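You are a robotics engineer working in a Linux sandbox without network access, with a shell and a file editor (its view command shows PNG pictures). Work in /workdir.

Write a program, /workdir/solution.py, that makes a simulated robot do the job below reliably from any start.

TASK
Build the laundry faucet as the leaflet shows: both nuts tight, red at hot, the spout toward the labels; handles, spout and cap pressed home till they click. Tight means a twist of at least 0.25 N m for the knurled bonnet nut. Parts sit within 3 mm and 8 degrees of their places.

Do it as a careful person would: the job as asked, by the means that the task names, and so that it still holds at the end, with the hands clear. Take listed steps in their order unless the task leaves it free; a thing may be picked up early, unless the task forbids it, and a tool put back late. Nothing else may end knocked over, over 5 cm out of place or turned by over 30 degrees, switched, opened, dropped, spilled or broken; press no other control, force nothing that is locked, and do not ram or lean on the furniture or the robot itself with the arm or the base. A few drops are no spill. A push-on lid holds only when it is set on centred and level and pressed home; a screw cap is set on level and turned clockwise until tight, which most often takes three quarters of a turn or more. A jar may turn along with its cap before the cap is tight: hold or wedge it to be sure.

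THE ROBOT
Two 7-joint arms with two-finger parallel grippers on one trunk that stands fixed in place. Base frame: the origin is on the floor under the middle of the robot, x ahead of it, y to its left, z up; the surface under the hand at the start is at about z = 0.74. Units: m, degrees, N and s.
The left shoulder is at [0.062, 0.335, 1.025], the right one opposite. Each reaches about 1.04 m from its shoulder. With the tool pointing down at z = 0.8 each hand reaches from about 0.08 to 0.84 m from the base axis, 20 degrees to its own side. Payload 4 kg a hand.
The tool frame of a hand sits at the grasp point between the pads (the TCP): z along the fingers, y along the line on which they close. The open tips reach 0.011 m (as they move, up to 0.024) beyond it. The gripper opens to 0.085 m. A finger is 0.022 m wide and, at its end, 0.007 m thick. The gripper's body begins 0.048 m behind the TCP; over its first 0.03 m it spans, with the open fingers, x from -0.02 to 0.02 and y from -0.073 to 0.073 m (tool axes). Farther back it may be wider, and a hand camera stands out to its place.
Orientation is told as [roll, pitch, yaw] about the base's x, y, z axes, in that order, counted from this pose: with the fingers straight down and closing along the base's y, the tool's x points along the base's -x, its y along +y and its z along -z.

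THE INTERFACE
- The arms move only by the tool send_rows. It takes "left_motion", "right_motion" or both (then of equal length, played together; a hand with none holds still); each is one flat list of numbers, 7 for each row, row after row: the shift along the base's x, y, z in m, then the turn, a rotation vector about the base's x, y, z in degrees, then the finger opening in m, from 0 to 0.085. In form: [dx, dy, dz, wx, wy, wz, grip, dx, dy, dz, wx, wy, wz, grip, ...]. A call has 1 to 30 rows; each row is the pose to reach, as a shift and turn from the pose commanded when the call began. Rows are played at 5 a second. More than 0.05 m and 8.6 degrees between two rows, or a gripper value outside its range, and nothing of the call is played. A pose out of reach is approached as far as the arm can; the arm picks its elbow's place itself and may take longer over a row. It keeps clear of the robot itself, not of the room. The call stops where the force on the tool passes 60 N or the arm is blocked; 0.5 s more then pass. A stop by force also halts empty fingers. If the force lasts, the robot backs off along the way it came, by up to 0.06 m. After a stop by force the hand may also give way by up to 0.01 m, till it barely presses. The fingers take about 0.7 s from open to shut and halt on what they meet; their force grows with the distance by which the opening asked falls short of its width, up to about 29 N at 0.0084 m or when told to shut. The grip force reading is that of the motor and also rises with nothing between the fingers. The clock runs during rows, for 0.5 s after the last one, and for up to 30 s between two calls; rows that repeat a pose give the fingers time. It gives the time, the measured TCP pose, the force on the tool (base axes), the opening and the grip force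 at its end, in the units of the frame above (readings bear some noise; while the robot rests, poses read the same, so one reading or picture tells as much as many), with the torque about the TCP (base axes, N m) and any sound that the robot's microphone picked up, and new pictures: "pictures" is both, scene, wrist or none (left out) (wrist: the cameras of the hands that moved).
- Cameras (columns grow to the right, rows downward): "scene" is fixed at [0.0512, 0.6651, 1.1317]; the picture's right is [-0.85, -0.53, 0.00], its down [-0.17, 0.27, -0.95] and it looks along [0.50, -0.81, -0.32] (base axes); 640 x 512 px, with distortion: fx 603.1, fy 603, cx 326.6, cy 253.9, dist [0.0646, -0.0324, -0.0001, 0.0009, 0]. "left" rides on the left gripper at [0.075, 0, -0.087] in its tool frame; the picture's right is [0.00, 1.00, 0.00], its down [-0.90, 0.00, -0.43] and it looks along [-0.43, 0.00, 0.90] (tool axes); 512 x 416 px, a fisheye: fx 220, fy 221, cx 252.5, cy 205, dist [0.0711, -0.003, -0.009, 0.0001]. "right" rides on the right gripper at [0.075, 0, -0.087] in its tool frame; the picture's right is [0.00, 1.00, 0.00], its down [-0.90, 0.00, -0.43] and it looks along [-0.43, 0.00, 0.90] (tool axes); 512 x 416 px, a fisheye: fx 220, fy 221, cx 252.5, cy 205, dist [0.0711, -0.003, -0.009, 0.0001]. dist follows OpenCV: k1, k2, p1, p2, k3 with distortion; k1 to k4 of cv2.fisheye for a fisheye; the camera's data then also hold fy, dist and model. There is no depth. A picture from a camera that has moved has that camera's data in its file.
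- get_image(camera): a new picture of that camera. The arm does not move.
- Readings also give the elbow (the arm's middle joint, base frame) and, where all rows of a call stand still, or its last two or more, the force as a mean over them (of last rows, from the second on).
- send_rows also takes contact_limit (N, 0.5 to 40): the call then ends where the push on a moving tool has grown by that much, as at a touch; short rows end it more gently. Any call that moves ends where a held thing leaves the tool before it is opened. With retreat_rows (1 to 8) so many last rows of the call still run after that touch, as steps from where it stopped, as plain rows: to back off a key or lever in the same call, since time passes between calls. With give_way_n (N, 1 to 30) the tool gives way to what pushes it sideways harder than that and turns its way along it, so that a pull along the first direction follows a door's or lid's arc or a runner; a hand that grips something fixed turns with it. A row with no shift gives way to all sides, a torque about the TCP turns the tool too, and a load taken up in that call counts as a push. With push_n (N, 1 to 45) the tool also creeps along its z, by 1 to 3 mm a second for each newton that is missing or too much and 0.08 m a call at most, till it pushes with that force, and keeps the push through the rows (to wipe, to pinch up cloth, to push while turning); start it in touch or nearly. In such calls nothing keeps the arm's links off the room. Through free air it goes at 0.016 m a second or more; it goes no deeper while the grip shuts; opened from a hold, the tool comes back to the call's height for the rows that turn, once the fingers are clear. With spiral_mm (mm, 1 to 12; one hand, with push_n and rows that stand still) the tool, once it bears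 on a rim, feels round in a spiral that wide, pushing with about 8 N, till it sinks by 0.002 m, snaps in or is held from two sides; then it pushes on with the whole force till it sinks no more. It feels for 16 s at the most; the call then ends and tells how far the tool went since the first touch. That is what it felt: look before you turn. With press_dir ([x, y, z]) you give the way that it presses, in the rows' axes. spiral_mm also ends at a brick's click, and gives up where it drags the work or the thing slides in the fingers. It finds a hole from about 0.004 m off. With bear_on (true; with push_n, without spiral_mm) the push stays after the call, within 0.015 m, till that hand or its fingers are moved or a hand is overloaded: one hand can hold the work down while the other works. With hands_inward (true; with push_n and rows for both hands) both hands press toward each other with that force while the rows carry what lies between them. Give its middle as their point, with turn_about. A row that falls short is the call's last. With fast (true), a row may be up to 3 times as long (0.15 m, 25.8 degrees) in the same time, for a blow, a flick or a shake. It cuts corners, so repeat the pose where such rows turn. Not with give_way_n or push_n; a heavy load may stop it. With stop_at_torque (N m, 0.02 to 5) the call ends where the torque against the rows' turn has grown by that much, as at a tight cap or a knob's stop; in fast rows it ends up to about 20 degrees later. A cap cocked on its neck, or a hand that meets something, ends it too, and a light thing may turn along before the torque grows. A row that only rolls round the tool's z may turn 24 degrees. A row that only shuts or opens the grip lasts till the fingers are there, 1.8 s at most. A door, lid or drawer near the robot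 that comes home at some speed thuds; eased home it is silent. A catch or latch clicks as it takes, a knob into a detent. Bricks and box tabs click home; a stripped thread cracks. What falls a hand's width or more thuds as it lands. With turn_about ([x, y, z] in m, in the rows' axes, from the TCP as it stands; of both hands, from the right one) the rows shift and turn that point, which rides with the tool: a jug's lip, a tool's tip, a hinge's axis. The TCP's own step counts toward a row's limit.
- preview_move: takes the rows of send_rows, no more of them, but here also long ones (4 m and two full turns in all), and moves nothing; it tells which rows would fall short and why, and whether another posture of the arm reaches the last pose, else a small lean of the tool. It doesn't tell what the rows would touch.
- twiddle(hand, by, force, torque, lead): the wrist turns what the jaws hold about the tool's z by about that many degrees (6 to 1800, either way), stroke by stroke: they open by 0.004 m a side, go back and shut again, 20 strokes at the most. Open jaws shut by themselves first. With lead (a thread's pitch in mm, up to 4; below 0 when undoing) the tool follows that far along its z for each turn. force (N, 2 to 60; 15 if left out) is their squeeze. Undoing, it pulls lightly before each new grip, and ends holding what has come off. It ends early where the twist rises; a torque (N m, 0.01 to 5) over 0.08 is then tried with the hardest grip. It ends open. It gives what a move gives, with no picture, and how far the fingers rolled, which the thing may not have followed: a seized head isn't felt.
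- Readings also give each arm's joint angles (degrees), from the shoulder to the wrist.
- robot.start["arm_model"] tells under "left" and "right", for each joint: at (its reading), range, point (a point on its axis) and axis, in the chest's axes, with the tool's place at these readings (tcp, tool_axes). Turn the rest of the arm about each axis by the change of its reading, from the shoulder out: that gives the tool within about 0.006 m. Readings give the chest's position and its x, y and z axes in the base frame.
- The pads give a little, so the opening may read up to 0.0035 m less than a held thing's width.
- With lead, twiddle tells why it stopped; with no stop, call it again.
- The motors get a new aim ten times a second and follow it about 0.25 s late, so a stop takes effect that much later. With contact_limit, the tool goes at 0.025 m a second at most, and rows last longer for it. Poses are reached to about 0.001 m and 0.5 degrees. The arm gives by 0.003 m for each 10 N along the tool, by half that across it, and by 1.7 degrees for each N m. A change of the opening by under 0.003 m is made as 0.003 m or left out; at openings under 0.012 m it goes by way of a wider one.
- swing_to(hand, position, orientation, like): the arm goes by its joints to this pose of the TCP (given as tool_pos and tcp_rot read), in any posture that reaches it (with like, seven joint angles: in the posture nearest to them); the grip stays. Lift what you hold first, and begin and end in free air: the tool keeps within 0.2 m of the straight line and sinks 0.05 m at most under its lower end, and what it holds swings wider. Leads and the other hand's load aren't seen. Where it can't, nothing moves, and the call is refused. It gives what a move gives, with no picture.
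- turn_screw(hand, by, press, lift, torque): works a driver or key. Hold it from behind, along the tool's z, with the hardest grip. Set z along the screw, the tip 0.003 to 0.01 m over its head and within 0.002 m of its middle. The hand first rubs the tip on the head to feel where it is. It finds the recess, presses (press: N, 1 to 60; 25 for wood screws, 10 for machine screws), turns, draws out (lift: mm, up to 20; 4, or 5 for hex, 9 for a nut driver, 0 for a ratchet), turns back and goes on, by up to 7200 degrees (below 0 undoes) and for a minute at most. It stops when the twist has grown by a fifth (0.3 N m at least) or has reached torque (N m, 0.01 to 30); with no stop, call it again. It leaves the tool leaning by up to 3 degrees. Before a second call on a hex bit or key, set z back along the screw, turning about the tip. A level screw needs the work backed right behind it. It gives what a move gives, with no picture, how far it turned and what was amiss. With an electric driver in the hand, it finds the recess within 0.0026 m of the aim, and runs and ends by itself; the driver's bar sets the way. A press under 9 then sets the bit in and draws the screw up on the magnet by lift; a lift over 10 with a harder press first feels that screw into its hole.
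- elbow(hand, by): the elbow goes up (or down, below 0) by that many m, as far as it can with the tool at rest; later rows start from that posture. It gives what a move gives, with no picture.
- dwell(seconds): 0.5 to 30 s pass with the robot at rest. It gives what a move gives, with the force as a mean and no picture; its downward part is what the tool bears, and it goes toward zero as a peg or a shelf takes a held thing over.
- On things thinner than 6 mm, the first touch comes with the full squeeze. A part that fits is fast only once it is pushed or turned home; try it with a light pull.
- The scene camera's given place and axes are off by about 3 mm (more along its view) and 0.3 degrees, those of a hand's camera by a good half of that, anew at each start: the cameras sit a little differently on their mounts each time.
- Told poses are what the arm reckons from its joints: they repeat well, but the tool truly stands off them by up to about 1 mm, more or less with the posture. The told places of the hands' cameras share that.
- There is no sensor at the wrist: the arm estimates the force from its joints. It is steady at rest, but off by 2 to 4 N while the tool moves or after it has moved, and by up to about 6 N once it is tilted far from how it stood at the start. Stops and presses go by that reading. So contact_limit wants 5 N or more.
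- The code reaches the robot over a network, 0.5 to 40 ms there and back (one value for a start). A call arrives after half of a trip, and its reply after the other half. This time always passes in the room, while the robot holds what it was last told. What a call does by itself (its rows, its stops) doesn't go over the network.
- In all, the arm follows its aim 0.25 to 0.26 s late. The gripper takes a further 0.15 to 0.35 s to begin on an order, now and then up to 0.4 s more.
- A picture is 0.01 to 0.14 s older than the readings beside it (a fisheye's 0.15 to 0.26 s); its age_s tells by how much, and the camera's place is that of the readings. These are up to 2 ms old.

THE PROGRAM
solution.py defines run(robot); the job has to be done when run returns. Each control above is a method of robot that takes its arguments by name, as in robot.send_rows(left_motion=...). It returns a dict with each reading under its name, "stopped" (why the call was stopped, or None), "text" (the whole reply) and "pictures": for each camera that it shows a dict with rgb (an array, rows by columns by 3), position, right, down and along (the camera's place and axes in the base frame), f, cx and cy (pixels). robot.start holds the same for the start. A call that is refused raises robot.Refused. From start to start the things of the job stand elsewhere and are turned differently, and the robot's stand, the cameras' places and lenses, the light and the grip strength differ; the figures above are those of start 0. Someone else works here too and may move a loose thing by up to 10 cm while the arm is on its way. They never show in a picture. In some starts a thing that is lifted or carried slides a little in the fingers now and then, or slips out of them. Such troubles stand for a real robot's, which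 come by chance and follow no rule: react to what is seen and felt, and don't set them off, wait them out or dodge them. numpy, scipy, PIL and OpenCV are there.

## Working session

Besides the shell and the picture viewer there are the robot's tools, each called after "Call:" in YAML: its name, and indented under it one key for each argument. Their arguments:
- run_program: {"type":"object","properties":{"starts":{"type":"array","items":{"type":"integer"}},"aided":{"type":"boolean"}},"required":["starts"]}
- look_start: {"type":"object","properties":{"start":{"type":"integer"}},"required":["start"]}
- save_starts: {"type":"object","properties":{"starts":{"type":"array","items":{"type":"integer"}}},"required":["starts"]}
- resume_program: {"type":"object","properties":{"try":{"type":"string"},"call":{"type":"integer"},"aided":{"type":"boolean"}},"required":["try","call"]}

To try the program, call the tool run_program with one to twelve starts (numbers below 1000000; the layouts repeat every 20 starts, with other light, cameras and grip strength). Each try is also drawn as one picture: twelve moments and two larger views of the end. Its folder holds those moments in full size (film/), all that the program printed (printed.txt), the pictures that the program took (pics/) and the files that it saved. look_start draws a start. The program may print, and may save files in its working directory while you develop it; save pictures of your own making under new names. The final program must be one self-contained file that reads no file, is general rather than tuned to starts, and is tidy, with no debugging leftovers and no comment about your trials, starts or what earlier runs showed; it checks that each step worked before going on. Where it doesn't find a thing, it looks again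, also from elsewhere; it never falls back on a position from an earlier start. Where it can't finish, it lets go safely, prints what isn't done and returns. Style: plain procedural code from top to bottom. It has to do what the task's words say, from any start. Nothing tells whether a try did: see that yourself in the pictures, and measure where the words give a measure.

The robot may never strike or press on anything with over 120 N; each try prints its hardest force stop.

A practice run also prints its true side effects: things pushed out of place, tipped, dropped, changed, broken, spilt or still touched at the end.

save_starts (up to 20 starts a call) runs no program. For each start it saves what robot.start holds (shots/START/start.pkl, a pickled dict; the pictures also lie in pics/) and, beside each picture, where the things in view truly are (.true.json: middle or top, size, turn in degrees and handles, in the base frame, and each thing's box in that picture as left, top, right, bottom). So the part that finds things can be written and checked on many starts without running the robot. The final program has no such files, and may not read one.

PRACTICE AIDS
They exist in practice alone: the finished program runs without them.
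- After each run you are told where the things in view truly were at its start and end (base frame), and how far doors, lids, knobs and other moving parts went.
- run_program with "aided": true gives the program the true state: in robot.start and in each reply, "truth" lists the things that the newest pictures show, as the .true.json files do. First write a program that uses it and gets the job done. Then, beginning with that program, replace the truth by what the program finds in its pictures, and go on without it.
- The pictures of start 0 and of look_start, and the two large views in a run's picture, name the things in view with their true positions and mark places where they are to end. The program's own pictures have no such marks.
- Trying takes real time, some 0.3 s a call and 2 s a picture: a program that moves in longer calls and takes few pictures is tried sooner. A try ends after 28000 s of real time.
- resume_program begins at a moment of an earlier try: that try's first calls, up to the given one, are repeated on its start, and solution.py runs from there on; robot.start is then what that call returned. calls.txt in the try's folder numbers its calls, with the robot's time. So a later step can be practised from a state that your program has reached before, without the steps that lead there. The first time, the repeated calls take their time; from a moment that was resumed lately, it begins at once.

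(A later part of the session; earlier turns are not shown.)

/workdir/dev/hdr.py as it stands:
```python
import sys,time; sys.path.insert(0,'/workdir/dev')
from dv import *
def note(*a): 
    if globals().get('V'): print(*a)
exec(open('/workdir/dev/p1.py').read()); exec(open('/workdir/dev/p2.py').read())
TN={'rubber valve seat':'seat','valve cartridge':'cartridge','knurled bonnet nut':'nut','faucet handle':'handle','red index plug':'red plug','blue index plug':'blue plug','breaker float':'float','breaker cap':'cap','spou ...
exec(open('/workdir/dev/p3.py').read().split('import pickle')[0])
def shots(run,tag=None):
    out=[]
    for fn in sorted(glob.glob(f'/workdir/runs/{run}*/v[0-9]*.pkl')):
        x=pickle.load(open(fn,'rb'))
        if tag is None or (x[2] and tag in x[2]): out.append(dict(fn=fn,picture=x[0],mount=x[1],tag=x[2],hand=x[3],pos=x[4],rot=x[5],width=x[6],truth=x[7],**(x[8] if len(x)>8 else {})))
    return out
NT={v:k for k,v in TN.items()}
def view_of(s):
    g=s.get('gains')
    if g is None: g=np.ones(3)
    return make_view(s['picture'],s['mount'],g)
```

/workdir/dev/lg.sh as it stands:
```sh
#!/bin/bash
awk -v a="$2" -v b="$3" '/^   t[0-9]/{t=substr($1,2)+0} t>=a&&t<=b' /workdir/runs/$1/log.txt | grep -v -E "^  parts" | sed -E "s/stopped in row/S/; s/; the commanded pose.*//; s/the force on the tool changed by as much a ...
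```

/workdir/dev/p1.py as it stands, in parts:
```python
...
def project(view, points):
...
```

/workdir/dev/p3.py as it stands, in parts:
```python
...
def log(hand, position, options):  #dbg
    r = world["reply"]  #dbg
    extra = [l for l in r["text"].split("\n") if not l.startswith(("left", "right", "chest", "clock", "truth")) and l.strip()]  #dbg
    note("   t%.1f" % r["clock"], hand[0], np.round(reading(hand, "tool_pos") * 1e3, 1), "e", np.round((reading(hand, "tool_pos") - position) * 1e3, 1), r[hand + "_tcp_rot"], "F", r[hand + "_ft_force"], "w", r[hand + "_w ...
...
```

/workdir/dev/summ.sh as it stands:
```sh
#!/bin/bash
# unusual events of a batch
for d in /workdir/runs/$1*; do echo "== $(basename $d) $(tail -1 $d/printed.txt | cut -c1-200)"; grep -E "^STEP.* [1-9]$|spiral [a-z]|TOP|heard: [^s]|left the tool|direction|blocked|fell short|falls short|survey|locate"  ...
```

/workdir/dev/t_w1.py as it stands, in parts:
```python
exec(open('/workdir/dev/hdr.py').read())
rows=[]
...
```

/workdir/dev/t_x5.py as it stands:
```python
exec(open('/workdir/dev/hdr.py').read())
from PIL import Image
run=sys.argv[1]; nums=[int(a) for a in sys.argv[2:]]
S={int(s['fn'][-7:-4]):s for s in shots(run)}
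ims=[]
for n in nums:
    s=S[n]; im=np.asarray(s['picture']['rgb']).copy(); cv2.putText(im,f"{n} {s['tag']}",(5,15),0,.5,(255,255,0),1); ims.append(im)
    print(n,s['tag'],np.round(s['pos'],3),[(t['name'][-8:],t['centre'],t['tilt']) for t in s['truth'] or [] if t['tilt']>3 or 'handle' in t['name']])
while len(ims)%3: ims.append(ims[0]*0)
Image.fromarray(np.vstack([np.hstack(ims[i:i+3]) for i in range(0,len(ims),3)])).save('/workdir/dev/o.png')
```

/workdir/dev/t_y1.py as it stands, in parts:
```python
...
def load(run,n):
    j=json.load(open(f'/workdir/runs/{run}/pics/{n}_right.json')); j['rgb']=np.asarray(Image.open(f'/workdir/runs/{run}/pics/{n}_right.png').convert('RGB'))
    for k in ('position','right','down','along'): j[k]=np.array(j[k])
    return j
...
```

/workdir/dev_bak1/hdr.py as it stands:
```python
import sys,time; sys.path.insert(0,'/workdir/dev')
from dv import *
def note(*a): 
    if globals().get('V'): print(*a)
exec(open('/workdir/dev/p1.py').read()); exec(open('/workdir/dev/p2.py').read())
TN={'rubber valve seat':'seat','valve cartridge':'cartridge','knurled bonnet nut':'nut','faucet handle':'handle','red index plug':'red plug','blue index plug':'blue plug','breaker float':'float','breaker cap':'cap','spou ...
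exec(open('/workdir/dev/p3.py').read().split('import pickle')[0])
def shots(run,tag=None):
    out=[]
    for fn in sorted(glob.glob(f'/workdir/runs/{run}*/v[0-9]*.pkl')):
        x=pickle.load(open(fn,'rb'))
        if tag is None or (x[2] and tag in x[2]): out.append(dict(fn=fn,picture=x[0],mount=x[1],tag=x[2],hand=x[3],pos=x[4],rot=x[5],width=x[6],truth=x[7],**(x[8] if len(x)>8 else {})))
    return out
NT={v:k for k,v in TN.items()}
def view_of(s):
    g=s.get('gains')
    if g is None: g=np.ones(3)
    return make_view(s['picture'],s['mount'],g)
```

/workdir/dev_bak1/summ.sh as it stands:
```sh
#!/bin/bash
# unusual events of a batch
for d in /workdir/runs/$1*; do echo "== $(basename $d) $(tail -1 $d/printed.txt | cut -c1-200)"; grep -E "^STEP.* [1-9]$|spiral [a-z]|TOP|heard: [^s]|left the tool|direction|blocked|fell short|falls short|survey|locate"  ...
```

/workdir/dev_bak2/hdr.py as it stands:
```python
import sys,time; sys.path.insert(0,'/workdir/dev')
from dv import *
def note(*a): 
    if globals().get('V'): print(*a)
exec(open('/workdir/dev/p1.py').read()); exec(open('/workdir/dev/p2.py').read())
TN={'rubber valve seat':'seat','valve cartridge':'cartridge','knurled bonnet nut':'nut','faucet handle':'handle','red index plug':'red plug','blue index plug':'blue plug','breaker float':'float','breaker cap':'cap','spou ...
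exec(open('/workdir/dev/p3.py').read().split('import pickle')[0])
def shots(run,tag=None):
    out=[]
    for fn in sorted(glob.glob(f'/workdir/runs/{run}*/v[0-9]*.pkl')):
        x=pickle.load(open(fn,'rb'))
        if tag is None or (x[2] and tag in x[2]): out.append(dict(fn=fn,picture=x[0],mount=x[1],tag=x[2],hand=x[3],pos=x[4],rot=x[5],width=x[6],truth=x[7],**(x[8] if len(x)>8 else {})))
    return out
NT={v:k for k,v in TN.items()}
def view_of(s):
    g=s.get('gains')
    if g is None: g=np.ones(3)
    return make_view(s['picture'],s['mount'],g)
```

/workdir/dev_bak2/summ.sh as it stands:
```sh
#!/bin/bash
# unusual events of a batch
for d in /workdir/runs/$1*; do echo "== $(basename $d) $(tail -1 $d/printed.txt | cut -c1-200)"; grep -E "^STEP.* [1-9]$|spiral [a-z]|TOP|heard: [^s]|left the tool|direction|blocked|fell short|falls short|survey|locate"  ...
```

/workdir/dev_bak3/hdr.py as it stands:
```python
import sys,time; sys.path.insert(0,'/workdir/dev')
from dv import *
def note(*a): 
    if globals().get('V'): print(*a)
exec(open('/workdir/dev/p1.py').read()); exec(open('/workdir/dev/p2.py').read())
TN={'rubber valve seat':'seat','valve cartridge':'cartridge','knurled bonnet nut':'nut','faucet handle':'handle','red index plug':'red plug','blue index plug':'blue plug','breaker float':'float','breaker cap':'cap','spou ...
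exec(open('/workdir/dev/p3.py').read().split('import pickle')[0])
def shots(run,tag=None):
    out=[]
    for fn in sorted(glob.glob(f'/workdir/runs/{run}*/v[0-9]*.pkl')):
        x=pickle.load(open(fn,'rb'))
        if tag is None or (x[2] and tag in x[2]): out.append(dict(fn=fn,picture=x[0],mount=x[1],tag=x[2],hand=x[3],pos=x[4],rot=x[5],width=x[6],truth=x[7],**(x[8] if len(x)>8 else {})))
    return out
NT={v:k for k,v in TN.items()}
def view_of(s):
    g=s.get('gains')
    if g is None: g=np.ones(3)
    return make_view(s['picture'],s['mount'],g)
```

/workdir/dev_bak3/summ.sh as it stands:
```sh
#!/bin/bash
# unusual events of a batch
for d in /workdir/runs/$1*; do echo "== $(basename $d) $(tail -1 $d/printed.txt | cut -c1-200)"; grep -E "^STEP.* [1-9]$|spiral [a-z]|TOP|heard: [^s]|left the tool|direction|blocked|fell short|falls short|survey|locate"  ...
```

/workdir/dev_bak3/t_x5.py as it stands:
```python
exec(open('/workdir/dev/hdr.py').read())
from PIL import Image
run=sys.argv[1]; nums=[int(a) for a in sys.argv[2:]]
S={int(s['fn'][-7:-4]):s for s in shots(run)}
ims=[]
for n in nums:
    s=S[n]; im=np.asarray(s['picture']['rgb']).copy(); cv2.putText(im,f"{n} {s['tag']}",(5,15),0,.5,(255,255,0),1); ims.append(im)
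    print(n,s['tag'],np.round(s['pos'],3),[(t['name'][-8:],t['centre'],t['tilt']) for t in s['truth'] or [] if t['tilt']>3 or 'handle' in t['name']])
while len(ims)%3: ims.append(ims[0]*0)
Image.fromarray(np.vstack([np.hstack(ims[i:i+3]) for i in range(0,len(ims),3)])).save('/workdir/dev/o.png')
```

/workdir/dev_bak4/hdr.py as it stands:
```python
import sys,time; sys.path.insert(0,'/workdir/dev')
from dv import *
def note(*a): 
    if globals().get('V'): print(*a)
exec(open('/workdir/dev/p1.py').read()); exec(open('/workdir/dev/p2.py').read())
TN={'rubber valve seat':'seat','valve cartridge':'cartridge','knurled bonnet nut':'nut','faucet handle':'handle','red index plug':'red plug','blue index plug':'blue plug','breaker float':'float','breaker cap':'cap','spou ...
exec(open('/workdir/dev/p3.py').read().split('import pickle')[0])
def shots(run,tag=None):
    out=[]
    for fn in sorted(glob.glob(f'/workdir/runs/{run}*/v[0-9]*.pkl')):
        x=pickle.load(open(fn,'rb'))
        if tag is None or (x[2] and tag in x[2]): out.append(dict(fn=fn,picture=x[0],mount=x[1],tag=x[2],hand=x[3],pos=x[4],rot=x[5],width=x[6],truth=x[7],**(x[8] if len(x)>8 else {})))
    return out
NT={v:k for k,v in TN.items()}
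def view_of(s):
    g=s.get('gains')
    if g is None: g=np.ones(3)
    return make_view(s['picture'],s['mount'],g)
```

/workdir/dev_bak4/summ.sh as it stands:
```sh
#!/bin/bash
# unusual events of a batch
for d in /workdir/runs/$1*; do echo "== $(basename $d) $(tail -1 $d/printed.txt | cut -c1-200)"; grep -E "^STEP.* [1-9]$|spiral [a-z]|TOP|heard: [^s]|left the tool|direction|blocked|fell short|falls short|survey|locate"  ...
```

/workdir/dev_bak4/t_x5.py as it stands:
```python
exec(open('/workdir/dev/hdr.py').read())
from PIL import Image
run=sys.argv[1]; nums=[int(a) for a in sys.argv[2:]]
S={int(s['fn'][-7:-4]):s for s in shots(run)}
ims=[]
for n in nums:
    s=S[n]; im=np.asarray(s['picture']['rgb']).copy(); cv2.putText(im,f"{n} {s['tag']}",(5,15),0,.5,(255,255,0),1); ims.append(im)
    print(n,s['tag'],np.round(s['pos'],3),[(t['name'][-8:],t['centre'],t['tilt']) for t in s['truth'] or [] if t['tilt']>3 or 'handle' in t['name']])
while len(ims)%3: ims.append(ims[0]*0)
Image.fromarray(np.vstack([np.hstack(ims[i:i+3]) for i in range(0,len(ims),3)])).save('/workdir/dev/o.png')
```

```bash
cd /workdir; dev/summ.sh 034 | cut -c1-700; awk '/STEP cap/,0' runs/034_start1016/log.txt | sed -E "s/stopped in row/S/; s/; the commanded pose.*//; s/the force on the tool changed by as much as was asked/TOUCH/" | cut -c1-200 | head -90
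```

```text
== 034_start1012 The faucet is built.
 2 locate| seat survey| 2 TOP seat -0.0| 2 TOP seat -0.1| TOP cartridge -0.6| TOP cartridge -0.2| 2 TOP cartridge -0.3| collar survey| TOP red plug -0.1| TOP red plug -0.2| 2 TOP blue plug -0.1| direction -0.5 0.48| direction -0.5 0.49| direction -1.0 0.42|
== 034_start1013 The faucet is built.
 2 locate| seat survey| 2 TOP seat -0.6| 2 TOP seat -0.3| TOP cartridge -0.9| 3 TOP cartridge -0.8| collar survey| 2 TOP red plug 0.3| 2 TOP blue plug 0.1| direction 1.0 0.23| direction 1.0 0.21| direction 0.0 0.27| FOOT after spiral float 0.8625|
== 034_start1014 The faucet is built.
 locate| seat survey| 4 TOP seat -0.1| 2 TOP cartridge -0.2| FOOT after spiral cartridge 0.8008| 2 TOP cartridge -0.4| collar survey| 2 TOP red plug -0.7| FOOT after spiral blue plug 0.8488| 2 TOP blue plug -0.9| direction 0.0 0.17| direction -2.0 0.16| direction -1.0 0.26|
== 034_start1015 The faucet is built.
 locate| seat survey| 2 TOP seat -0.2| TOP seat -0.1| TOP seat -0.2| 2 TOP cartridge -0.5| 2 TOP cartridge -0.4| collar survey| t515.8 [ 666.6 -305. 894.2] LEFT|STEP collar middle 1| collar survey| FOOT after spiral red plug 0.849| 2 TOP red plug -0.4|STEP blue plug cold 1| blue plug survey| 2 TOP blue plug -0.5| direction -0.5 0.45| direction -0.5 0.46| direction -1.0 0.45| FOOT after spiral float 0.8622| FOOT after spiral cap 0.8633|
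== 034_start1016 Not done: cap (middle)
 2 locate| seat survey| 2 TOP seat 0.1| 2 TOP seat -0.3| 4 TOP cartridge -0.3| collar survey| 2 TOP red plug 0.9| FOOT after spiral blue plug 0.8492| 2 TOP blue plug 0.9| direction 0.0 0.36| direction 0.0 0.34| direction 0.0 0.4| t779.8 [ 504. -314.9 901.6] LEFT|STEP cap middle 1| 10 cap survey|STEP cap middle 2| cap survey| FOOT after spiral cap 0.884|STEP cap middle 3| 10 cap survey| FOOT after spiral cap 0.8846|STEP cap middle 4| cap survey| FOOT after spiral cap 0.8834|STEP cap middle 5| cap survey| FOOT after spiral cap 0.8843|STEP cap middle 6| cap survey| FOOT after spiral cap 0.8853|
== 034_start1017 The faucet is built.
 4 locate| seat survey| 2 TOP seat -0.2| 2 TOP seat -0.5| 2 TOP cartridge -0.5| 2 TOP cartridge -0.4| t345.7 [507.9 275.4 860.7] LEFT|STEP nut cold 1| nut survey| collar survey| 2 TOP red plug -0.3| FOOT after spiral blue plug 0.8488| 2 TOP blue plug 0.0| direction 0.5 0.4| direction 0.5 0.46| direction 0.5 0.37|
== 034_start1018 The faucet is built.
 locate| seat survey|STEP seat hot 1| seat survey| 2 TOP seat 0.1| 2 TOP seat -0.0| 2 TOP cartridge -0.1| FOOT after spiral cartridge 0.8012| 2 TOP cartridge -0.1| collar survey| FOOT after spiral handle 0.8285| 2 TOP red plug -0.2| FOOT after spiral blue plug 0.8491| 2 TOP blue plug -0.2| direction 0.5 0.27| direction 0.0 0.28| direction 0.5 0.28| FOOT after spiral float 0.8618| FOOT after spiral cap 0.8625|
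== 034_start1019 The faucet is built.
 locate| seat survey| 3 TOP seat -0.3| TOP seat -0.4| 2 TOP cartridge -0.4| FOOT after spiral cartridge 0.8005| 2 TOP cartridge -0.2| collar survey| FOOT after spiral handle 0.8283| TOP red plug -0.5| TOP red plug -0.6| 2 TOP blue plug -0.8| direction 0.5 0.34| direction 0.0 0.39| direction 1.0 0.31|
== 034_start1020 The faucet is built.
 locate| seat survey|STEP seat hot 1| seat survey| 2 TOP seat -0.7| 2 TOP seat -0.5| TOP cartridge -0.5| TOP cartridge -0.6| TOP cartridge -0.9| TOP cartridge -1.0| collar survey| FOOT after spiral red plug 0.849| TOP red plug -0.1| TOP red plug -0.2| FOOT after spiral blue plug 0.8489| 2 TOP blue plug -0.2| direction -1.0 0.39| direction -1.0 0.36| direction -1.0 0.33| FOOT after spiral float 0.864| FOOT after spiral cap 0.8844|
== 034_start1021 The faucet is built.
 locate| seat survey| TOP seat -0.3| TOP seat -0.5| TOP seat -0.4| TOP seat -0.5| TOP cartridge -0.6| TOP cartridge -0.7| TOP cartridge -0.5| TOP cartridge -0.2| collar survey| 2 TOP red plug -0.1| 2 TOP blue plug -0.1| direction 0.0 0.35| direction 0.0 0.29| direction 0.5 0.39| FOOT after spiral float 0.8621| FOOT after spiral cap 0.8636|
== 034_start1022 The faucet is built.
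 locate| seat survey| 2 TOP seat -0.2| 2 TOP seat -0.3| TOP cartridge -0.0| TOP cartridge -0.2| TOP cartridge -0.4| TOP cartridge -0.3| collar survey| FOOT after spiral handle 0.8282| 2 TOP red plug -0.4| 2 TOP blue plug -0.7| direction 0.0 0.18| direction 0.5 0.2| direction 0.0 0.31|
== 034_start1023 The faucet is built.
 locate| seat survey| 2 TOP seat -0.6| 2 TOP seat -0.5| 2 TOP cartridge -0.8| TOP cartridge -0.6| TOP cartridge -0.7| collar survey| 2 TOP red plug -0.2| 2 TOP blue plug -0.2| direction 1.5 0.29| direction 0.5 0.22| direction 1.0 0.32|
STEP cap middle 0
   t769.3 r [ 504.  -389.1  930.9] e [-0.3  0.1 -0.1] [0.2, 0.1, -90.0] F [2.7, 1.5, -0.9] w 0.0506 0.2  
   t770.8 r [ 504.2 -389.3  859.5] e [-0.1 -0.1 -0.5] [-0.1, 0.0, -89.9] F [2.4, 1.4, 0.3] w 0.0506 0.0  
   shot 103 cap close
  parts [('cap', [0.504, -0.314, 0.744], 1.02)]
  measure cap [ 0.504  -0.3149  0.77  ] d [-0.4 -0.7] dr 0.07 share 0.9 True
   t771.9 r [ 504.5 -389.   931.2] e [0.2 0.2 0.2] [0.0, 0.0, -89.9] F [0.9, 0.6, 0.1] w 0.0506 0.0  
   t772.8 r [ 503.5 -314.4  931.4] e [-0.5  0.5  0.4] [-0.1, -0.1, -90.0] F [3.1, -0.1, 0.6] w 0.0506 0.1  
   t774.7 r [ 503.5 -315.   804.5] e [-0.5 -0.1 -0.3] [-0.1, 0.1, -89.9] F [0.6, 1.5, 1.4] w 0.0506 0.2  
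   shot 104 cap hover
  hover cap [-1.2 -0.1] 15.38 0.83
   t776.7 r [ 503.9 -314.2  777.1] e [-0.   0.7 -0.2] [-0.1, 0.1, -89.9] F [2.2, -1.5, 0.2] w 0.0506 0.0 {'contact_limit': 8} 
   t778.5 r [ 504.  -314.2  777.2] e [ 0.1  0.7 -0.1] [-0.1, 0.1, -89.9] F [1.9, -1.4, 0.0] w 0.0307 25.5  
   shot 105 cap lifted
   t779.8 r [ 504.  -314.9  901.6] e [  0.1   0.  -38.7] [0.1, 0.1, -89.9] F [2.0, 0.3, -0.2] w 0.0 19.1  S 5 (right hand): the held thing left the tool
   t781.0 r [ 504.2 -314.9  901.6] e [0.2 0.  0. ] [0.1, 0.0, -89.9] F [1.3, 0.7, 0.3] w 0.0506 0.0  
   t781.7 r [ 503.2 -314.8  931.5] e [-0.8  0.1  0.5] [0.2, 0.1, -89.9] F [1.6, 1.6, -0.6] w 0.0506 0.0  
STEP cap middle 1
   t783.2 r [ 504.4 -389.6  989.4] e [ 0.4  0.3 -0.6] [-0.4, -0.2, -89.9] F [1.1, 0.7, -0.9] w 0.0506 0.1  
   shot 106 cap survey
  parts [('cap', [0.563, -0.333, 0.744], 0.95)]
   t784.3 r [ 563.9 -408.5  930.4] e [ 0.7 -0.1 -0.6] [-0.1, 0.0, -89.9] F [1.0, 0.9, 1.2] w 0.0506 0.0  
   t785.8 r [ 562.9 -408.   859.6] e [-0.3  0.4 -0.4] [0.1, -0.1, -89.9] F [0.6, 0.6, 3.0] w 0.0506 0.1  
   shot 107 cap close
  parts [('cap', [0.562, -0.333, 0.744], 0.93)]
  measure cap [ 0.5622 -0.332   0.77  ] d [-1.   1.4] dr -0.78 share 0.47 True
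   t787.0 r [ 562.9 -408.4  931.8] e [-0.2 -0.1  0.8] [0.2, -0.1, -89.9] F [1.9, 1.4, -0.1] w 0.0506 0.1  
   t788.3 r [ 600.4 -410.2  990. ] e [-0.   0.1  0. ] [0.1, -0.1, -89.9] F [2.8, 0.4, 1.1] w 0.0506 0.1  
   shot 108 cap survey
  parts [('cap', [0.561, -0.334, 0.744], 0.9)]
   t790.4 r [ 601.2 -190.   989.9] e [ 0.8  0.3 -0.1] [0.1, 0.1, -90.1] F [1.6, 1.3, 0.6] w 0.0506 0.1  
   shot 109 cap survey
  parts [('cap', [0.56, -0.337, 0.744], 0.85)]
   t793.0 r [ 700.2 -495.3  989.9] e [-0.2 -0.3 -0.1] [0.1, 0.0, -90.1] F [2.4, 1.5, 0.6] w 0.0506 0.0  
   shot 110 cap survey
  parts [('cap', [0.561, -0.332, 0.744], 0.76)]
   t795.2 r [ 500.5 -470.1  990.2] e [0.1 0.2 0.2] [0.1, 0.0, -90.2] F [3.8, 0.5, 0.6] w 0.0506 0.0  
   shot 111 cap survey
  parts [('cap', [0.563, -0.333, 0.744], 0.92)]
   t797.3 r [ 460.7 -260.6  990.3] e [ 0.3 -0.3  0.3] [0.1, 0.1, -90.1] F [2.0, -0.3, 1.3] w 0.0506 0.1  
   shot 112 cap survey
  parts [('cap', [0.563, -0.336, 0.744], 0.94)]
   t799.8 r [ 720.1 -310.9  989.7] e [ 0.1 -0.6 -0.3] [0.1, 0.1, -90.1] F [2.6, -0.9, 0.8] w 0.0506 0.1  
   shot 113 cap survey
  parts [('cap', [0.557, -0.334, 0.744], 0.88)]
   t802.5 r [500.5 -60.2 989.9] e [ 0.1  0.1 -0.1] [0.1, 0.2, -90.2] F [1.3, 0.5, 2.0] w 0.0499 0.0  
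   shot 114 cap survey
  parts [('cap', [0.622, -0.113, 0.775], 0.42)]
   t804.1 r [ 622.2 -188.8  930.6] e [ 0.6 -0.6 -0.4] [-0.1, 0.1, -90.1] F [2.6, 1.1, 1.9] w 0.0506 0.0  
   t805.6 r [ 621.7 -188.4  859.9] e [ 0.1 -0.2 -0.1] [0.0, -0.1, -90.1] F [1.4, 1.5, 0.9] w 0.0506 0.0  
   shot 115 cap close
  parts []
  measure cap [ 0.6253 -0.1179  0.8012] d [ 3.7 -4.7] dr -0.05 share 0.31 True
   t806.8 r [ 621.4 -188.4  931.2] e [-0.3 -0.1  0.2] [0.0, 0.0, -90.1] F [3.0, 1.9, -1.9] w 0.0506 0.1  
   t808.9 r [600.1  29.6 989.5] e [-0.3 -0.1 -0.5] [0.0, 0.0, -90.1] F [1.6, 1.7, 0.8] w 0.0506 0.1  
   shot 116 cap survey
  parts []
   t812.2 r [ 429.9 -327.8  989.8] e [-0.2  0.1 -0.2] [0.0, -0.2, -170.1] F [1.1, 0.8, -0.1] w 0.0506 0.1  
   shot 117 cap survey
  parts [('cap', [0.561, -0.333, 0.744], 0.98)]
   t813.3 r [ 488.1 -346.1  930.8] e [ 0.7 -0.1 -0.2] [-0.1, -0.2, -170.1] F [2.2, -0.6, -0.1] w 0.0506 0.1  
   t814.8 r [ 487.7 -346.   860. ] e [ 0.3 -0.   0. ] [-0.1, 0.0, -170.1] F [1.6, 0.7, 1.8] w 0.0506 0.0  
   shot 118 cap close
  parts [('cap', [0.561, -0.333, 0.744], 0.99)]
  measure cap [ 0.561  -0.3312  0.77  ] d [-0.3  1.8] dr 0.62 share 0.63 True
   t816.0 r [ 487.4 -345.6  931.2] e [-0.   0.4  0.2] [0.0, 0.1, -170.1] F [1.6, 2.0, -2.0] w 0.0506 0.0  
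   t818.7 r [ 561.5 -331.4  931. ] e [ 0.5 -0.2  0. ] [-0.1, -0.2, -89.9] F [0.7, -0.1, 1.6] w 0.0506 0.1  
   t820.6 r [ 561.2 -330.8  804.7] e [ 0.2  0.4 -0.1] [-0.1, -0.2, -90.1] F [2.0, 0.2, 0.3] w 0.0506 0.0  
   shot 119 cap hover
  hover cap [-0.4 -4.3] 15.03 0.54
STEP cap middle 2
   t822.1 r [ 561.4 -331.4  931.4] e [ 0.4 -0.3  0.4] [0.0, -0.2, -90.1] F [0.3, -0.3, -1.3] w 0.0506 0.1  
   t823.6 r [ 560.9 -406.   989.7] e [-0.1  0.2 -0.3] [0.0, 0.1, -90.1] F [0.7, 1.3, 0.1] w 0.0506 0.1  
   shot 120 cap survey
  parts [('cap', [0.561, -0.332, 0.744], 0.86)]
   t824.6 r [ 560.9 -407.   930.9] e [-0.   0.1 -0.1] [-0.1, 0.1, -90.1] F [0.3, 1.8, 1.6] w 0.0506 0.0  
   t826.1 r [ 560.4 -407.2  859.8] e [-0.5 -0.1 -0.2] [0.0, 0.1, -90.1] F [2.2, 0.7, 1.1] w 0.0506 0.1  
   shot 121 cap close
  parts [('cap', [0.562, -0.333, 0.744], 0.95)]
  measure cap [ 0.5619 -0.3327  0.77  ] d [ 0.9 -0.6] dr -0.75 share 0.52 True
   t827.3 r [ 560.2 -407.1  931.1] e [-0.7  0.   0.1] [0.1, 0.1, -90.1] F [1.5, 2.0, -0.4] w 0.0506 0.0  
   t830.2 r [ 561.6 -332.6  930.8] e [-0.3  0.1 -0.2] [-0.1, -0.1, -180.0] F [2.1, 1.0, -1.1] w 0.0506 0.1  
   t832.1 r [ 561.6 -332.8  804.1] e [-0.3 -0.1 -0.7] [-0.1, -0.1, -179.8] F [0.9, 2.5, 1.4] w 0.0506 0.1  
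   t834.0 r [ 561.5 -332.7  776.4] e [-0.4  0.  -0.9] [-0.1, -0.1, -179.8] F [2.2, 2.0, 0.8] w 0.0499 0.0 {'contact_limit': 8} 
   t835.3 r [ 561.9 -333.3  777.2] e [ 0.  -0.6 -0.1] [-0.1, -0.1, -179.8] F [1.5, 1.7, 1.1] w 0.0307 25.9  
   shot 122 cap lifted
   t837.0 r [ 561.5 -333.   940.2] e [-0.4 -0.3 -0.1] [-0.1, -0.1, -179.8] F [0.6, 0.8, -1.9] w 0.0307 25.3  
   t840.4 r [ 596.9 -110.1  940.2] e [ 0.5  0.1 -0.1] [0.0, 0.1, -93.2] F [1.8, 1.3, -0.7] w 0.0307 25.5  
   shot 123 cap aim
  body [  0.6     -0.0353 -93.0322] True 0.85
```

```bash
cd /workdir; python3 dev/t_x5.py 034_start1016 103 104 105 107 119 122; awk '/STEP cap/,0' runs/034_start1020/log.txt | sed -E "s/stopped in row/S/; s/; the commanded pose.*//; s/the force on the tool changed by as much as was asked/TOUCH/" | cut -c1-260 | tail -42
```

```text
103 cap close [ 0.5  -0.39  0.86] []
104 cap hover [ 0.5  -0.32  0.8 ] []
105 cap lifted [ 0.5  -0.31  0.78] []
107 cap close [ 0.56 -0.41  0.86] []
119 cap hover [ 0.56 -0.33  0.81] []
122 cap lifted [ 0.56 -0.33  0.78] []
   t770.1 r [ 418.5 -432.3  930.6] e [-0.4 -0.6 -0.4] [0.0, 0.2, -90.1] F [-2.0, 0.4, -0.4] w 0.0496 0.0  
   t771.6 r [ 418.7 -430.8  860. ] e [-0.2  0.9  0. ] [-0.2, -0.1, -90.0] F [-0.4, -1.1, 1.5] w 0.0496 0.0  
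   shot 107 cap close
  parts [('cap', [0.419, -0.358, 0.744], 1.02)]
  measure cap [ 0.4192 -0.3575  0.77  ] d [ 0.3 -0.7] dr -0.02 share 0.87 True
   t772.8 r [ 418.6 -431.4  931.4] e [-0.3  0.2  0.4] [0.0, -0.2, -90.0] F [-2.0, 0.5, 0.6] w 0.0496 0.1  
   t773.8 r [ 419.  -357.   931.1] e [-0.2  0.5  0.1] [-0.1, -0.3, -90.0] F [-2.6, -1.1, 0.6] w 0.0496 0.1  
   t775.8 r [ 419.5 -356.7  804.8] e [0.3 0.8 0. ] [-0.2, -0.1, -90.0] F [-1.0, -0.7, 1.4] w 0.0496 0.0  
   shot 108 cap hover
  hover cap [-0.1 -0.4] 15.32 0.74
   t776.5 r [ 418.9 -358.4  804.7] e [-0.  -0.2 -0.1] [-0.1, -0.1, -90.0] F [-1.1, 0.2, 0.9] w 0.0496 0.2  
   t778.4 r [ 419.2 -358.   777.4] e [0.3 0.2 0.1] [-0.2, -0.1, -90.0] F [-1.7, 0.4, 1.8] w 0.0496 0.1 {'contact_limit': 8} 
   t780.0 r [ 419.2 -358.   777.5] e [0.3 0.2 0.2] [-0.2, -0.1, -90.0] F [-1.6, 0.5, 1.9] w 0.0308 30.8  
   shot 109 cap lifted
   t781.7 r [ 418.6 -358.1  939.7] e [-0.3  0.1 -0.6] [-0.2, -0.1, -90.0] F [-1.2, -0.6, -0.9] w 0.0304 6.4  
   t784.5 r [395.1 -94.9 939.9] e [ 0.1  0.3 -0.4] [0.0, 0.0, -159.8] F [-0.7, -2.0, 0.9] w 0.0304 30.6  
   shot 110 cap aim
  body [ 0.4654 -0.07   20.0897] True 0.9
  mark [0.46 0.06] -0.04 0.99
   t785.6 r [465.6 -70.5 939.9] e [ 0.3 -0.4 -0.4] [0.1, 0.0, -159.8] F [-2.6, -0.3, 0.5] w 0.0304 30.7  
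   t786.5 r [465.7 -70.3 938.4] e [ 0.4 -0.2 -0.1] [0.1, 0.0, -159.8] F [-2.4, -0.4, 1.3] w 0.0304 31.1  
   shot 111 cap above
  above 0.64 [ 0.4658 -0.0699  0.876 ]
   t789.9 r [464.9 -69.6 911.9] e [-0.5  0.5 22.1] [0.1, 0.0, -159.8] F [-2.2, 0.5, 2.4] w 0.0304 31.1 {'contact_limit': 6.0} S 14 (right hand): TOUCH
  FOOT cap 0.8784 True
   t794.1 r [466.2 -68.8 917.9] e [0.8 1.3 6. ] [0.3, -0.1, -159.8] F [-2.2, -0.3, 11.9] w 0.0 21.0 {'push_n': 8, 'spiral_mm': 3} the right tool went since the first touch: [0.0014, 0.0008, 0.006] heard: snap S 4 (right hand): it sank and bears again, or is he
  FOOT after spiral cap 0.8844
   t796.1 r [465.5 -69.  911.8] e [-0.7 -0.2 -6.1] [-0.1, -0.3, -159.8] F [-2.4, -0.3, 0.2] w 0.05 0.1  
   t796.9 r [465.9 -69.3 924.8] e [-0.3 -0.5 -6.2] [-0.1, -0.2, -159.8] F [-1.7, -0.4, -1.2] w 0.05 0.0  
   t797.7 r [465.4 -69.1 931.2] e [-0.5  0.2  0.2] [-0.1, -0.3, -159.8] F [-1.8, 0.0, -2.5] w 0.05 0.0  
   t798.4 r [465.7 -69.  940.2] e [0.3 0.1 0.2] [0.2, 0.3, -159.8] F [-2.0, -0.2, -1.5] w 0.05 0.0  
   t799.8 r [394.9 -96.1 939.8] e [-0.  -0.4 -0.2] [0.2, 0.2, -159.8] F [-0.7, 0.1, 0.5] w 0.05 0.1  
   shot 112 put back
  body [ 0.4654 -0.0698 20.0118] True 0.86
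   t800.8 r [466.3 -69.6 938.9] e [ 0.9  0.2 -1.1] [0.2, -0.3, -159.9] F [-2.1, 2.0, 0.3] w 0.05 0.1  
   t801.7 r [465.6 -69.7 924.3] e [0.2 0.1 0.5] [0.2, -0.1, -159.9] F [-0.9, 0.3, 1.2] w 0.05 0.1  
   t803.6 r [465.7 -69.9 896.8] e [ 0.3 -0.1  0. ] [0.2, -0.1, -159.9] F [-2.2, -0.6, 1.5] w 0.05 0.1 {'contact_limit': 8} 
   t805.1 r [465.4 -69.5 896.9] e [-0.   0.3  0.1] [-0.1, -0.1, -159.9] F [-1.7, -0.2, 0.2] w 0.0304 30.7  
   t806.2 r [465.4 -69.5 896.9] e [-0.   0.3  0.1] [-0.1, -0.1, -159.9] F [-1.6, -0.4, 0.1] w 0.0504 0.1  
   t807.1 r [465.2 -70.5 939.8] e [-0.2 -0.7 -0.2] [-0.1, 0.0, -159.9] F [-2.2, 0.6, -0.3] w 0.0504 0.0  
   t808.2 r [ 465.1  -70.  1000. ] e [-0.3 -0.1  0. ] [-0.1, -0.1, -159.9] F [-2.8, 0.9, -1.5] w 0.0504 0.0  
   t815.1 r [ 400.2 -340.5 1030.1] e [0. 0. 0.] [-0.1, -0.2, -90.2] F [-1.4, 0.8, 0.2] w 0.0504 0.1 home 
```

View /workdir/dev/o.png

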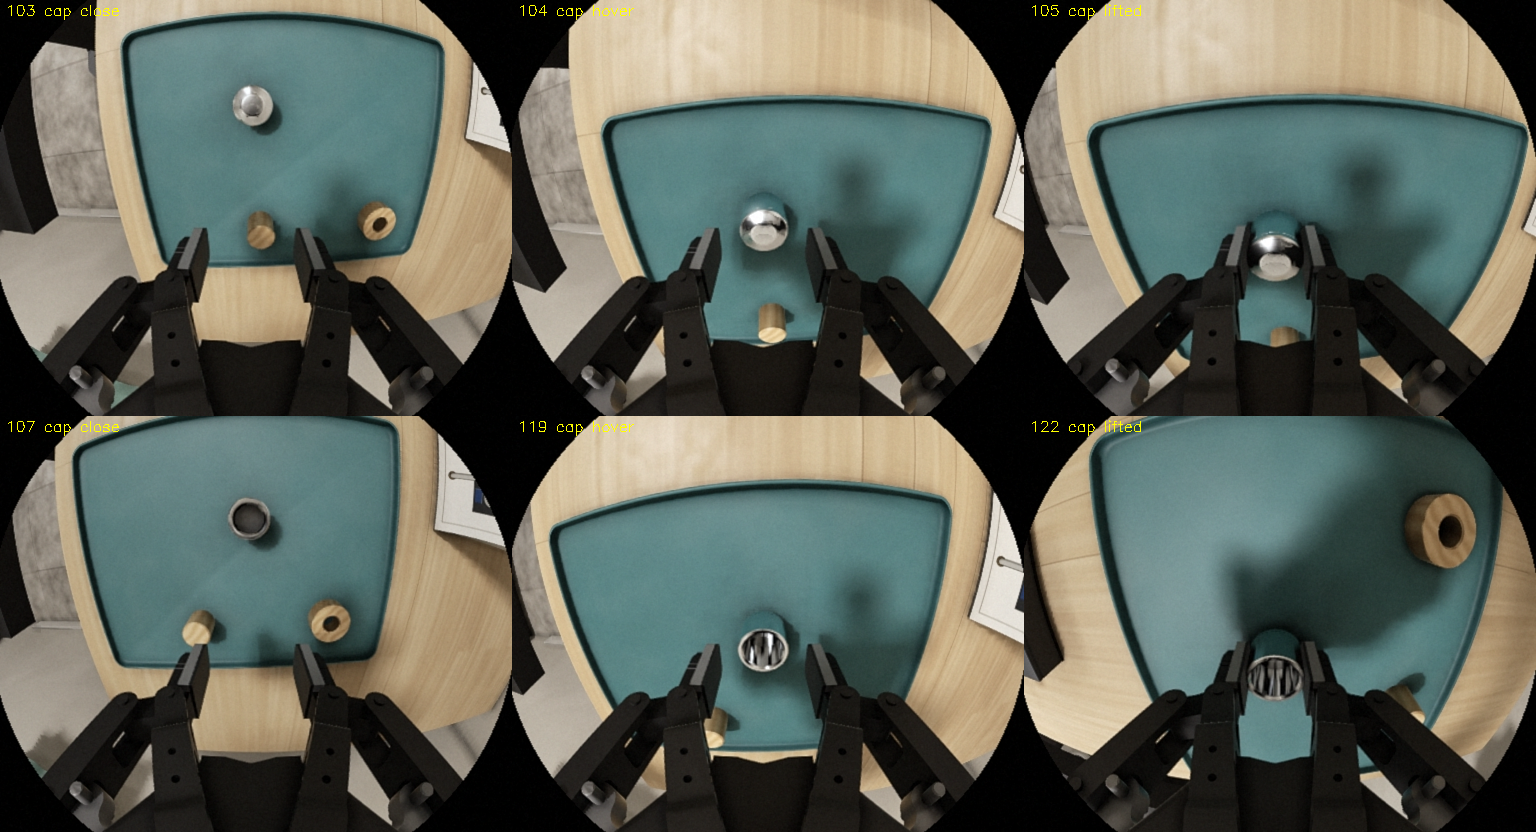

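```bash
cd /workdir; python3 - <<'EOF'
import glob,re,pickle,os
tot=0
for d in sorted(glob.glob('runs/0*')):
    fn=d+'/log.txt'
    if not os.path.exists(fn): continue
    L=open(fn).read().split('\n'); step=None; shot=0
    if any(l.startswith('STEP cap') for l in L) and any(l.startswith('STEP seat') for l in L): tot+=1
    for i,l in enumerate(L):
        if l.startswith('STEP'): step=l
        m=re.match(r'   shot (\d+)',l)
        if m: shot=int(m.group(1))
        if 'left the tool' in l:
            info=''
            for k in (shot+1,shot+2):
                p=d+'/v%03d.pkl'%k
                if os.path.exists(p):
                    t=pickle.load(open(p,'rb'))
                    t=t[7] if len(t)>7 else None
                    if t:
                        key=step.split()[1]; key={'red':'red index','blue':'blue index'}.get(key,key)
                        info=[(x['centre'],x.get('tilt')) for x in t if key in x['name'] and 'tray' not in x['name']]
                        if info: break
            print(d[5:],step,re.search(r'\[[^]]*\]',l).group(0),info)
print(tot,'whole runs')
EOF
```

```text
009_start52 STEP seat hot 0 [481.2 381.6 771.7] [([0.481, 0.381, 0.853], 0), ([0.482, 0.296, 0.748], 0)]
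010_start73 STEP seat hot 0 [476.5 224.1 771.1] [([0.476, 0.31, 0.748], 0), ([0.476, 0.224, 0.748], 0)]
013_start88 STEP nut hot 6 [625.7 355.8 889.2] 
014_start102 STEP nut cold 0 [595.1  55.8 890.5] [([0.588, -0.035, 0.812], 0), ([0.588, 0.066, 0.818], 0)]
014_start105 STEP nut hot 0 [456.7 293.6 889.7] [([0.47, 0.377, 0.752], 0), ([0.464, 0.289, 0.752], 0)]Traceback (most recent call last):
  File "<stdin>", line 20, in <module>
AttributeError: 'NoneType' object has no attribute 'split'
```

```bash
cd /workdir; python3 - <<'EOF'
import json,glob
t=json.load(open(sorted(glob.glob('shots/*/pics/*right.true.json'))[0]))
for x in (t if isinstance(t,list) else t.get('things',t)): print({k:v for k,v in x.items() if k!='box'})
EOF
ls start0/pics pics | head -30
```

```text
{'name': 'faucet body', 'centre': [0.465, -0.07, 0.776], 'size': [0.2, 0.12, 0.072], 'yaw': 20.0, 'tilt': 0, 'foot_top_z': [0.74, 0.812]}
{'name': 'rubber valve seat', 'centre': [0.351, 0.24, 0.748], 'size': [0.02, 0.02, 0.009], 'yaw': -93.0, 'tilt': 0, 'foot_top_z': [0.744, 0.753]}
{'name': 'valve cartridge', 'centre': [0.416, 0.236, 0.764], 'size': [0.02, 0.02, 0.04], 'yaw': -93.0, 'tilt': 0, 'foot_top_z': [0.744, 0.784]}
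{'name': 'red index plug', 'centre': [0.351, -0.34, 0.752], 'size': [0.019, 0.019, 0.016], 'yaw': -83.0, 'tilt': 0, 'foot_top_z': [0.744, 0.76]}
{'name': 'rubber valve seat', 'centre': [0.346, 0.155, 0.748], 'size': [0.02, 0.02, 0.009], 'yaw': -93.0, 'tilt': 0, 'foot_top_z': [0.744, 0.753]}
{'name': 'valve cartridge', 'centre': [0.411, 0.151, 0.764], 'size': [0.02, 0.02, 0.04], 'yaw': -93.0, 'tilt': 0, 'foot_top_z': [0.744, 0.784]}
{'name': 'blue index plug', 'centre': [0.358, -0.4, 0.752], 'size': [0.019, 0.019, 0.016], 'yaw': -83.0, 'tilt': 0, 'foot_top_z': [0.744, 0.76]}
{'name': 'spout collar', 'centre': [0.556, -0.326, 0.753], 'size': [0.035, 0.035, 0.018], 'yaw': -83.0, 'tilt': 0, 'foot_top_z': [0.744, 0.761]}
{'name': 'breaker float', 'centre': [0.486, -0.334, 0.755], 'size': [0.014, 0.014, 0.023], 'yaw': -83.0, 'tilt': 0, 'foot_top_z': [0.744, 0.767]}
{'name': 'knurled bonnet nut', 'centre': [0.484, 0.232, 0.752], 'size': [0.038, 0.038, 0.017], 'yaw': -93.0, 'tilt': 0, 'foot_top_z': [0.744, 0.761]}
{'name': 'faucet handle', 'centre': [0.559, 0.227, 0.758], 'size': [0.038, 0.038, 0.029], 'yaw': -93.0, 'tilt': 0, 'foot_top_z': [0.744, 0.773]}
{'name': 'knurled bonnet nut', 'centre': [0.479, 0.147, 0.752], 'size': [0.038, 0.038, 0.017], 'yaw': -93.0, 'tilt': 0, 'foot_top_z': [0.744, 0.761]}
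{'name': 'faucet handle', 'centre': [0.554, 0.142, 0.758], 'size': [0.038, 0.038, 0.029], 'yaw': -93.0, 'tilt': 0, 'foot_top_z': [0.744, 0.773]}
{'name': 'swing spout', 'centre': [0.499, -0.464, 0.786], 'size': [0.031, 0.155, 0.084], 'yaw': -83.0, 'tilt': 0, 'foot_top_z': [0.744, 0.828], 'handles': [[0.561, -0.456, 0.794]]}
{'name': 'breaker cap', 'centre': [0.419, -0.357, 0.76], 'size': [0.031, 0.031, 0.032], 'yaw': -83.0, 'tilt': 0, 'foot_top_z': [0.744, 0.775]}
{'name': 'teal valve tray', 'centre': [0.454, 0.198, 0.746], 'size': [0.25, 0.31, 0.012], 'yaw': -93.0, 'tilt': 0, 'foot_top_z': [0.74, 0.752]}
pics:

start0/pics:
000_left.json
000_left.png
000_right.json
000_right.png
000_scene.json
000_scene.png
```

```bash
cd /workdir; cat > dev/slips.py <<'EOF'
import glob,re,pickle,os
tot=0
for d in sorted(glob.glob('/workdir/runs/0*')):
    fn=d+'/log.txt'
    if not os.path.exists(fn): continue
    L=open(fn).read().split('\n'); step='STEP ? ? 0'; shot=0
    if any(l.startswith('STEP cap') for l in L) and any(l.startswith('STEP seat') for l in L): tot+=1
    for i,l in enumerate(L):
        if l.startswith('STEP'): step=l
        m=re.match(r'   shot (\d+)',l)
        if m: shot=int(m.group(1))
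        if 'left the tool' in l:
            info=''
            for k in (shot+1,shot+2):
                p=d+'/v%03d.pkl'%k
                if os.path.exists(p):
                    t=pickle.load(open(p,'rb'))
                    t=t[7] if len(t)>7 else None
                    if t:
                        key=step.split()[1]; key={'red':'red index','blue':'blue index'}.get(key,key)
                        info=[(x['centre'],x.get('tilt')) for x in t if key in x['name'] and 'tray' not in x['name']]
                        if info: break
            print(d[14:],step,l.split()[0],re.search(r'\[[^]]*\]',l).group(0),info)
print(tot,'whole runs')
EOF
python3 dev/slips.py
```

```text
009_start52 STEP seat hot 0 t92.8 [481.2 381.6 771.7] [([0.481, 0.381, 0.853], 0), ([0.482, 0.296, 0.748], 0)]
010_start73 STEP seat hot 0 t56.8 [476.5 224.1 771.1] [([0.476, 0.31, 0.748], 0), ([0.476, 0.224, 0.748], 0)]
013_start88 STEP nut hot 6 t886.8 [625.7 355.8 889.2] 
014_start102 STEP nut cold 0 t639.6 [595.1  55.8 890.5] [([0.588, -0.035, 0.812], 0), ([0.588, 0.066, 0.818], 0)]
014_start105 STEP nut hot 0 t165.2 [456.7 293.6 889.7] [([0.47, 0.377, 0.752], 0), ([0.464, 0.289, 0.752], 0)]
016_start148 STEP ? ? 0 t63.5 [578.5  68.9 819.2] []
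016_start150 STEP collar middle 0 t526.3 [ 560.2 -372.5  893.8] [([0.565, -0.373, 0.753], 0)]
016_start156 STEP collar middle 0 t553.3 [ 643.8 -292.7  893.4] [([0.678, -0.291, 0.753], 0)]
017_start128 STEP ? ? 0 t54.8 [573.   54.2 820.5] []
017_start172 STEP nut hot 0 t207.1 [614.4 382.1 889.8] [([0.621, 0.382, 0.752], 0), ([0.615, 0.298, 0.752], 0)]
017_start174 STEP nut hot 0 t180.5 [566.9 290.8 889.2] [([0.575, 0.288, 0.752], 0), ([0.56, 0.205, 0.752], 0)]
017_start174 STEP handle hot 0 t557.1 [641.5 283.9 896.7] [([0.743, 0.254, 0.759], 90), ([0.635, 0.2, 0.758], 0)]
030_start150 STEP ? ? 0 t488.7 [361.8 205.9 819.7] []
032_start512 STEP collar middle 0 t531.3 [ 702.6 -187.9  892.8] [([0.634, -0.178, 0.753], 180)]
032_start909 STEP collar middle 0 t516.2 [ 592.3 -219.4  893.3] [([0.611, -0.217, 0.753], 0)]
034_start1015 STEP collar middle 0 t515.8 [ 666.6 -305.   894.2] 
034_start1016 STEP cap middle 0 t779.8 [ 504.  -314.9  901.6] 
034_start1017 STEP nut cold 0 t345.7 [507.9 275.4 860.7] 
90 whole runs
```

```bash
cd /workdir; cat > dev/t_w2.py <<'EOF'
exec(open('/workdir/dev/hdr.py').read())
from PIL import Image
ims=[]
def crop(s,c,half=0.028):
    v=view_of(s); u,w=project(v,np.array(c)); r=int(220*half/np.linalg.norm(np.array(c)-v['origin']))+4
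    im=np.asarray(s['picture']['rgb'])[max(int(w)-r,0):int(w)+r,max(int(u)-r,0):int(u)+r]
    im=cv2.resize(im,(300,300),interpolation=cv2.INTER_CUBIC); cv2.putText(im,s['fn'][-20:-4]+' '+s['tag'][-6:],(3,14),0,.45,(255,255,0),1); return im
for s in shots('032_start512','collar'):
    t=[x for x in s['truth'] if x['name']=='spout collar']
    if t and any(k in s['tag'] for k in ('close','hover','lifted','check','aim')):
        print(s['fn'],s['tag'],t[0]['centre'],t[0]['tilt']); ims.append(crop(s,t[0]['centre']))
while len(ims)%4: ims.append(ims[0]*0)
Image.fromarray(np.vstack([np.hstack(ims[i:i+4]) for i in range(0,len(ims),4)])).save('/workdir/dev/o.png')
EOF
python3 dev/t_w2.py
```

```text
/workdir/runs/032_start512/v056.pkl collar close [0.701, -0.189, 0.753] 0
/workdir/runs/032_start512/v057.pkl collar hover [0.701, -0.189, 0.753] 0
/workdir/runs/032_start512/v058.pkl collar lifted [0.702, -0.189, 0.753] 0
/workdir/runs/032_start512/v060.pkl collar close [0.634, -0.178, 0.753] 180
/workdir/runs/032_start512/v061.pkl collar hover [0.634, -0.178, 0.753] 180
/workdir/runs/032_start512/v062.pkl collar lifted [0.634, -0.177, 0.753] 180
/workdir/runs/032_start512/v063.pkl collar aim [0.498, 0.054, 0.872] 180
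/workdir/runs/032_start512/v065.pkl collar check [0.573, 0.05, 0.801] 180
```

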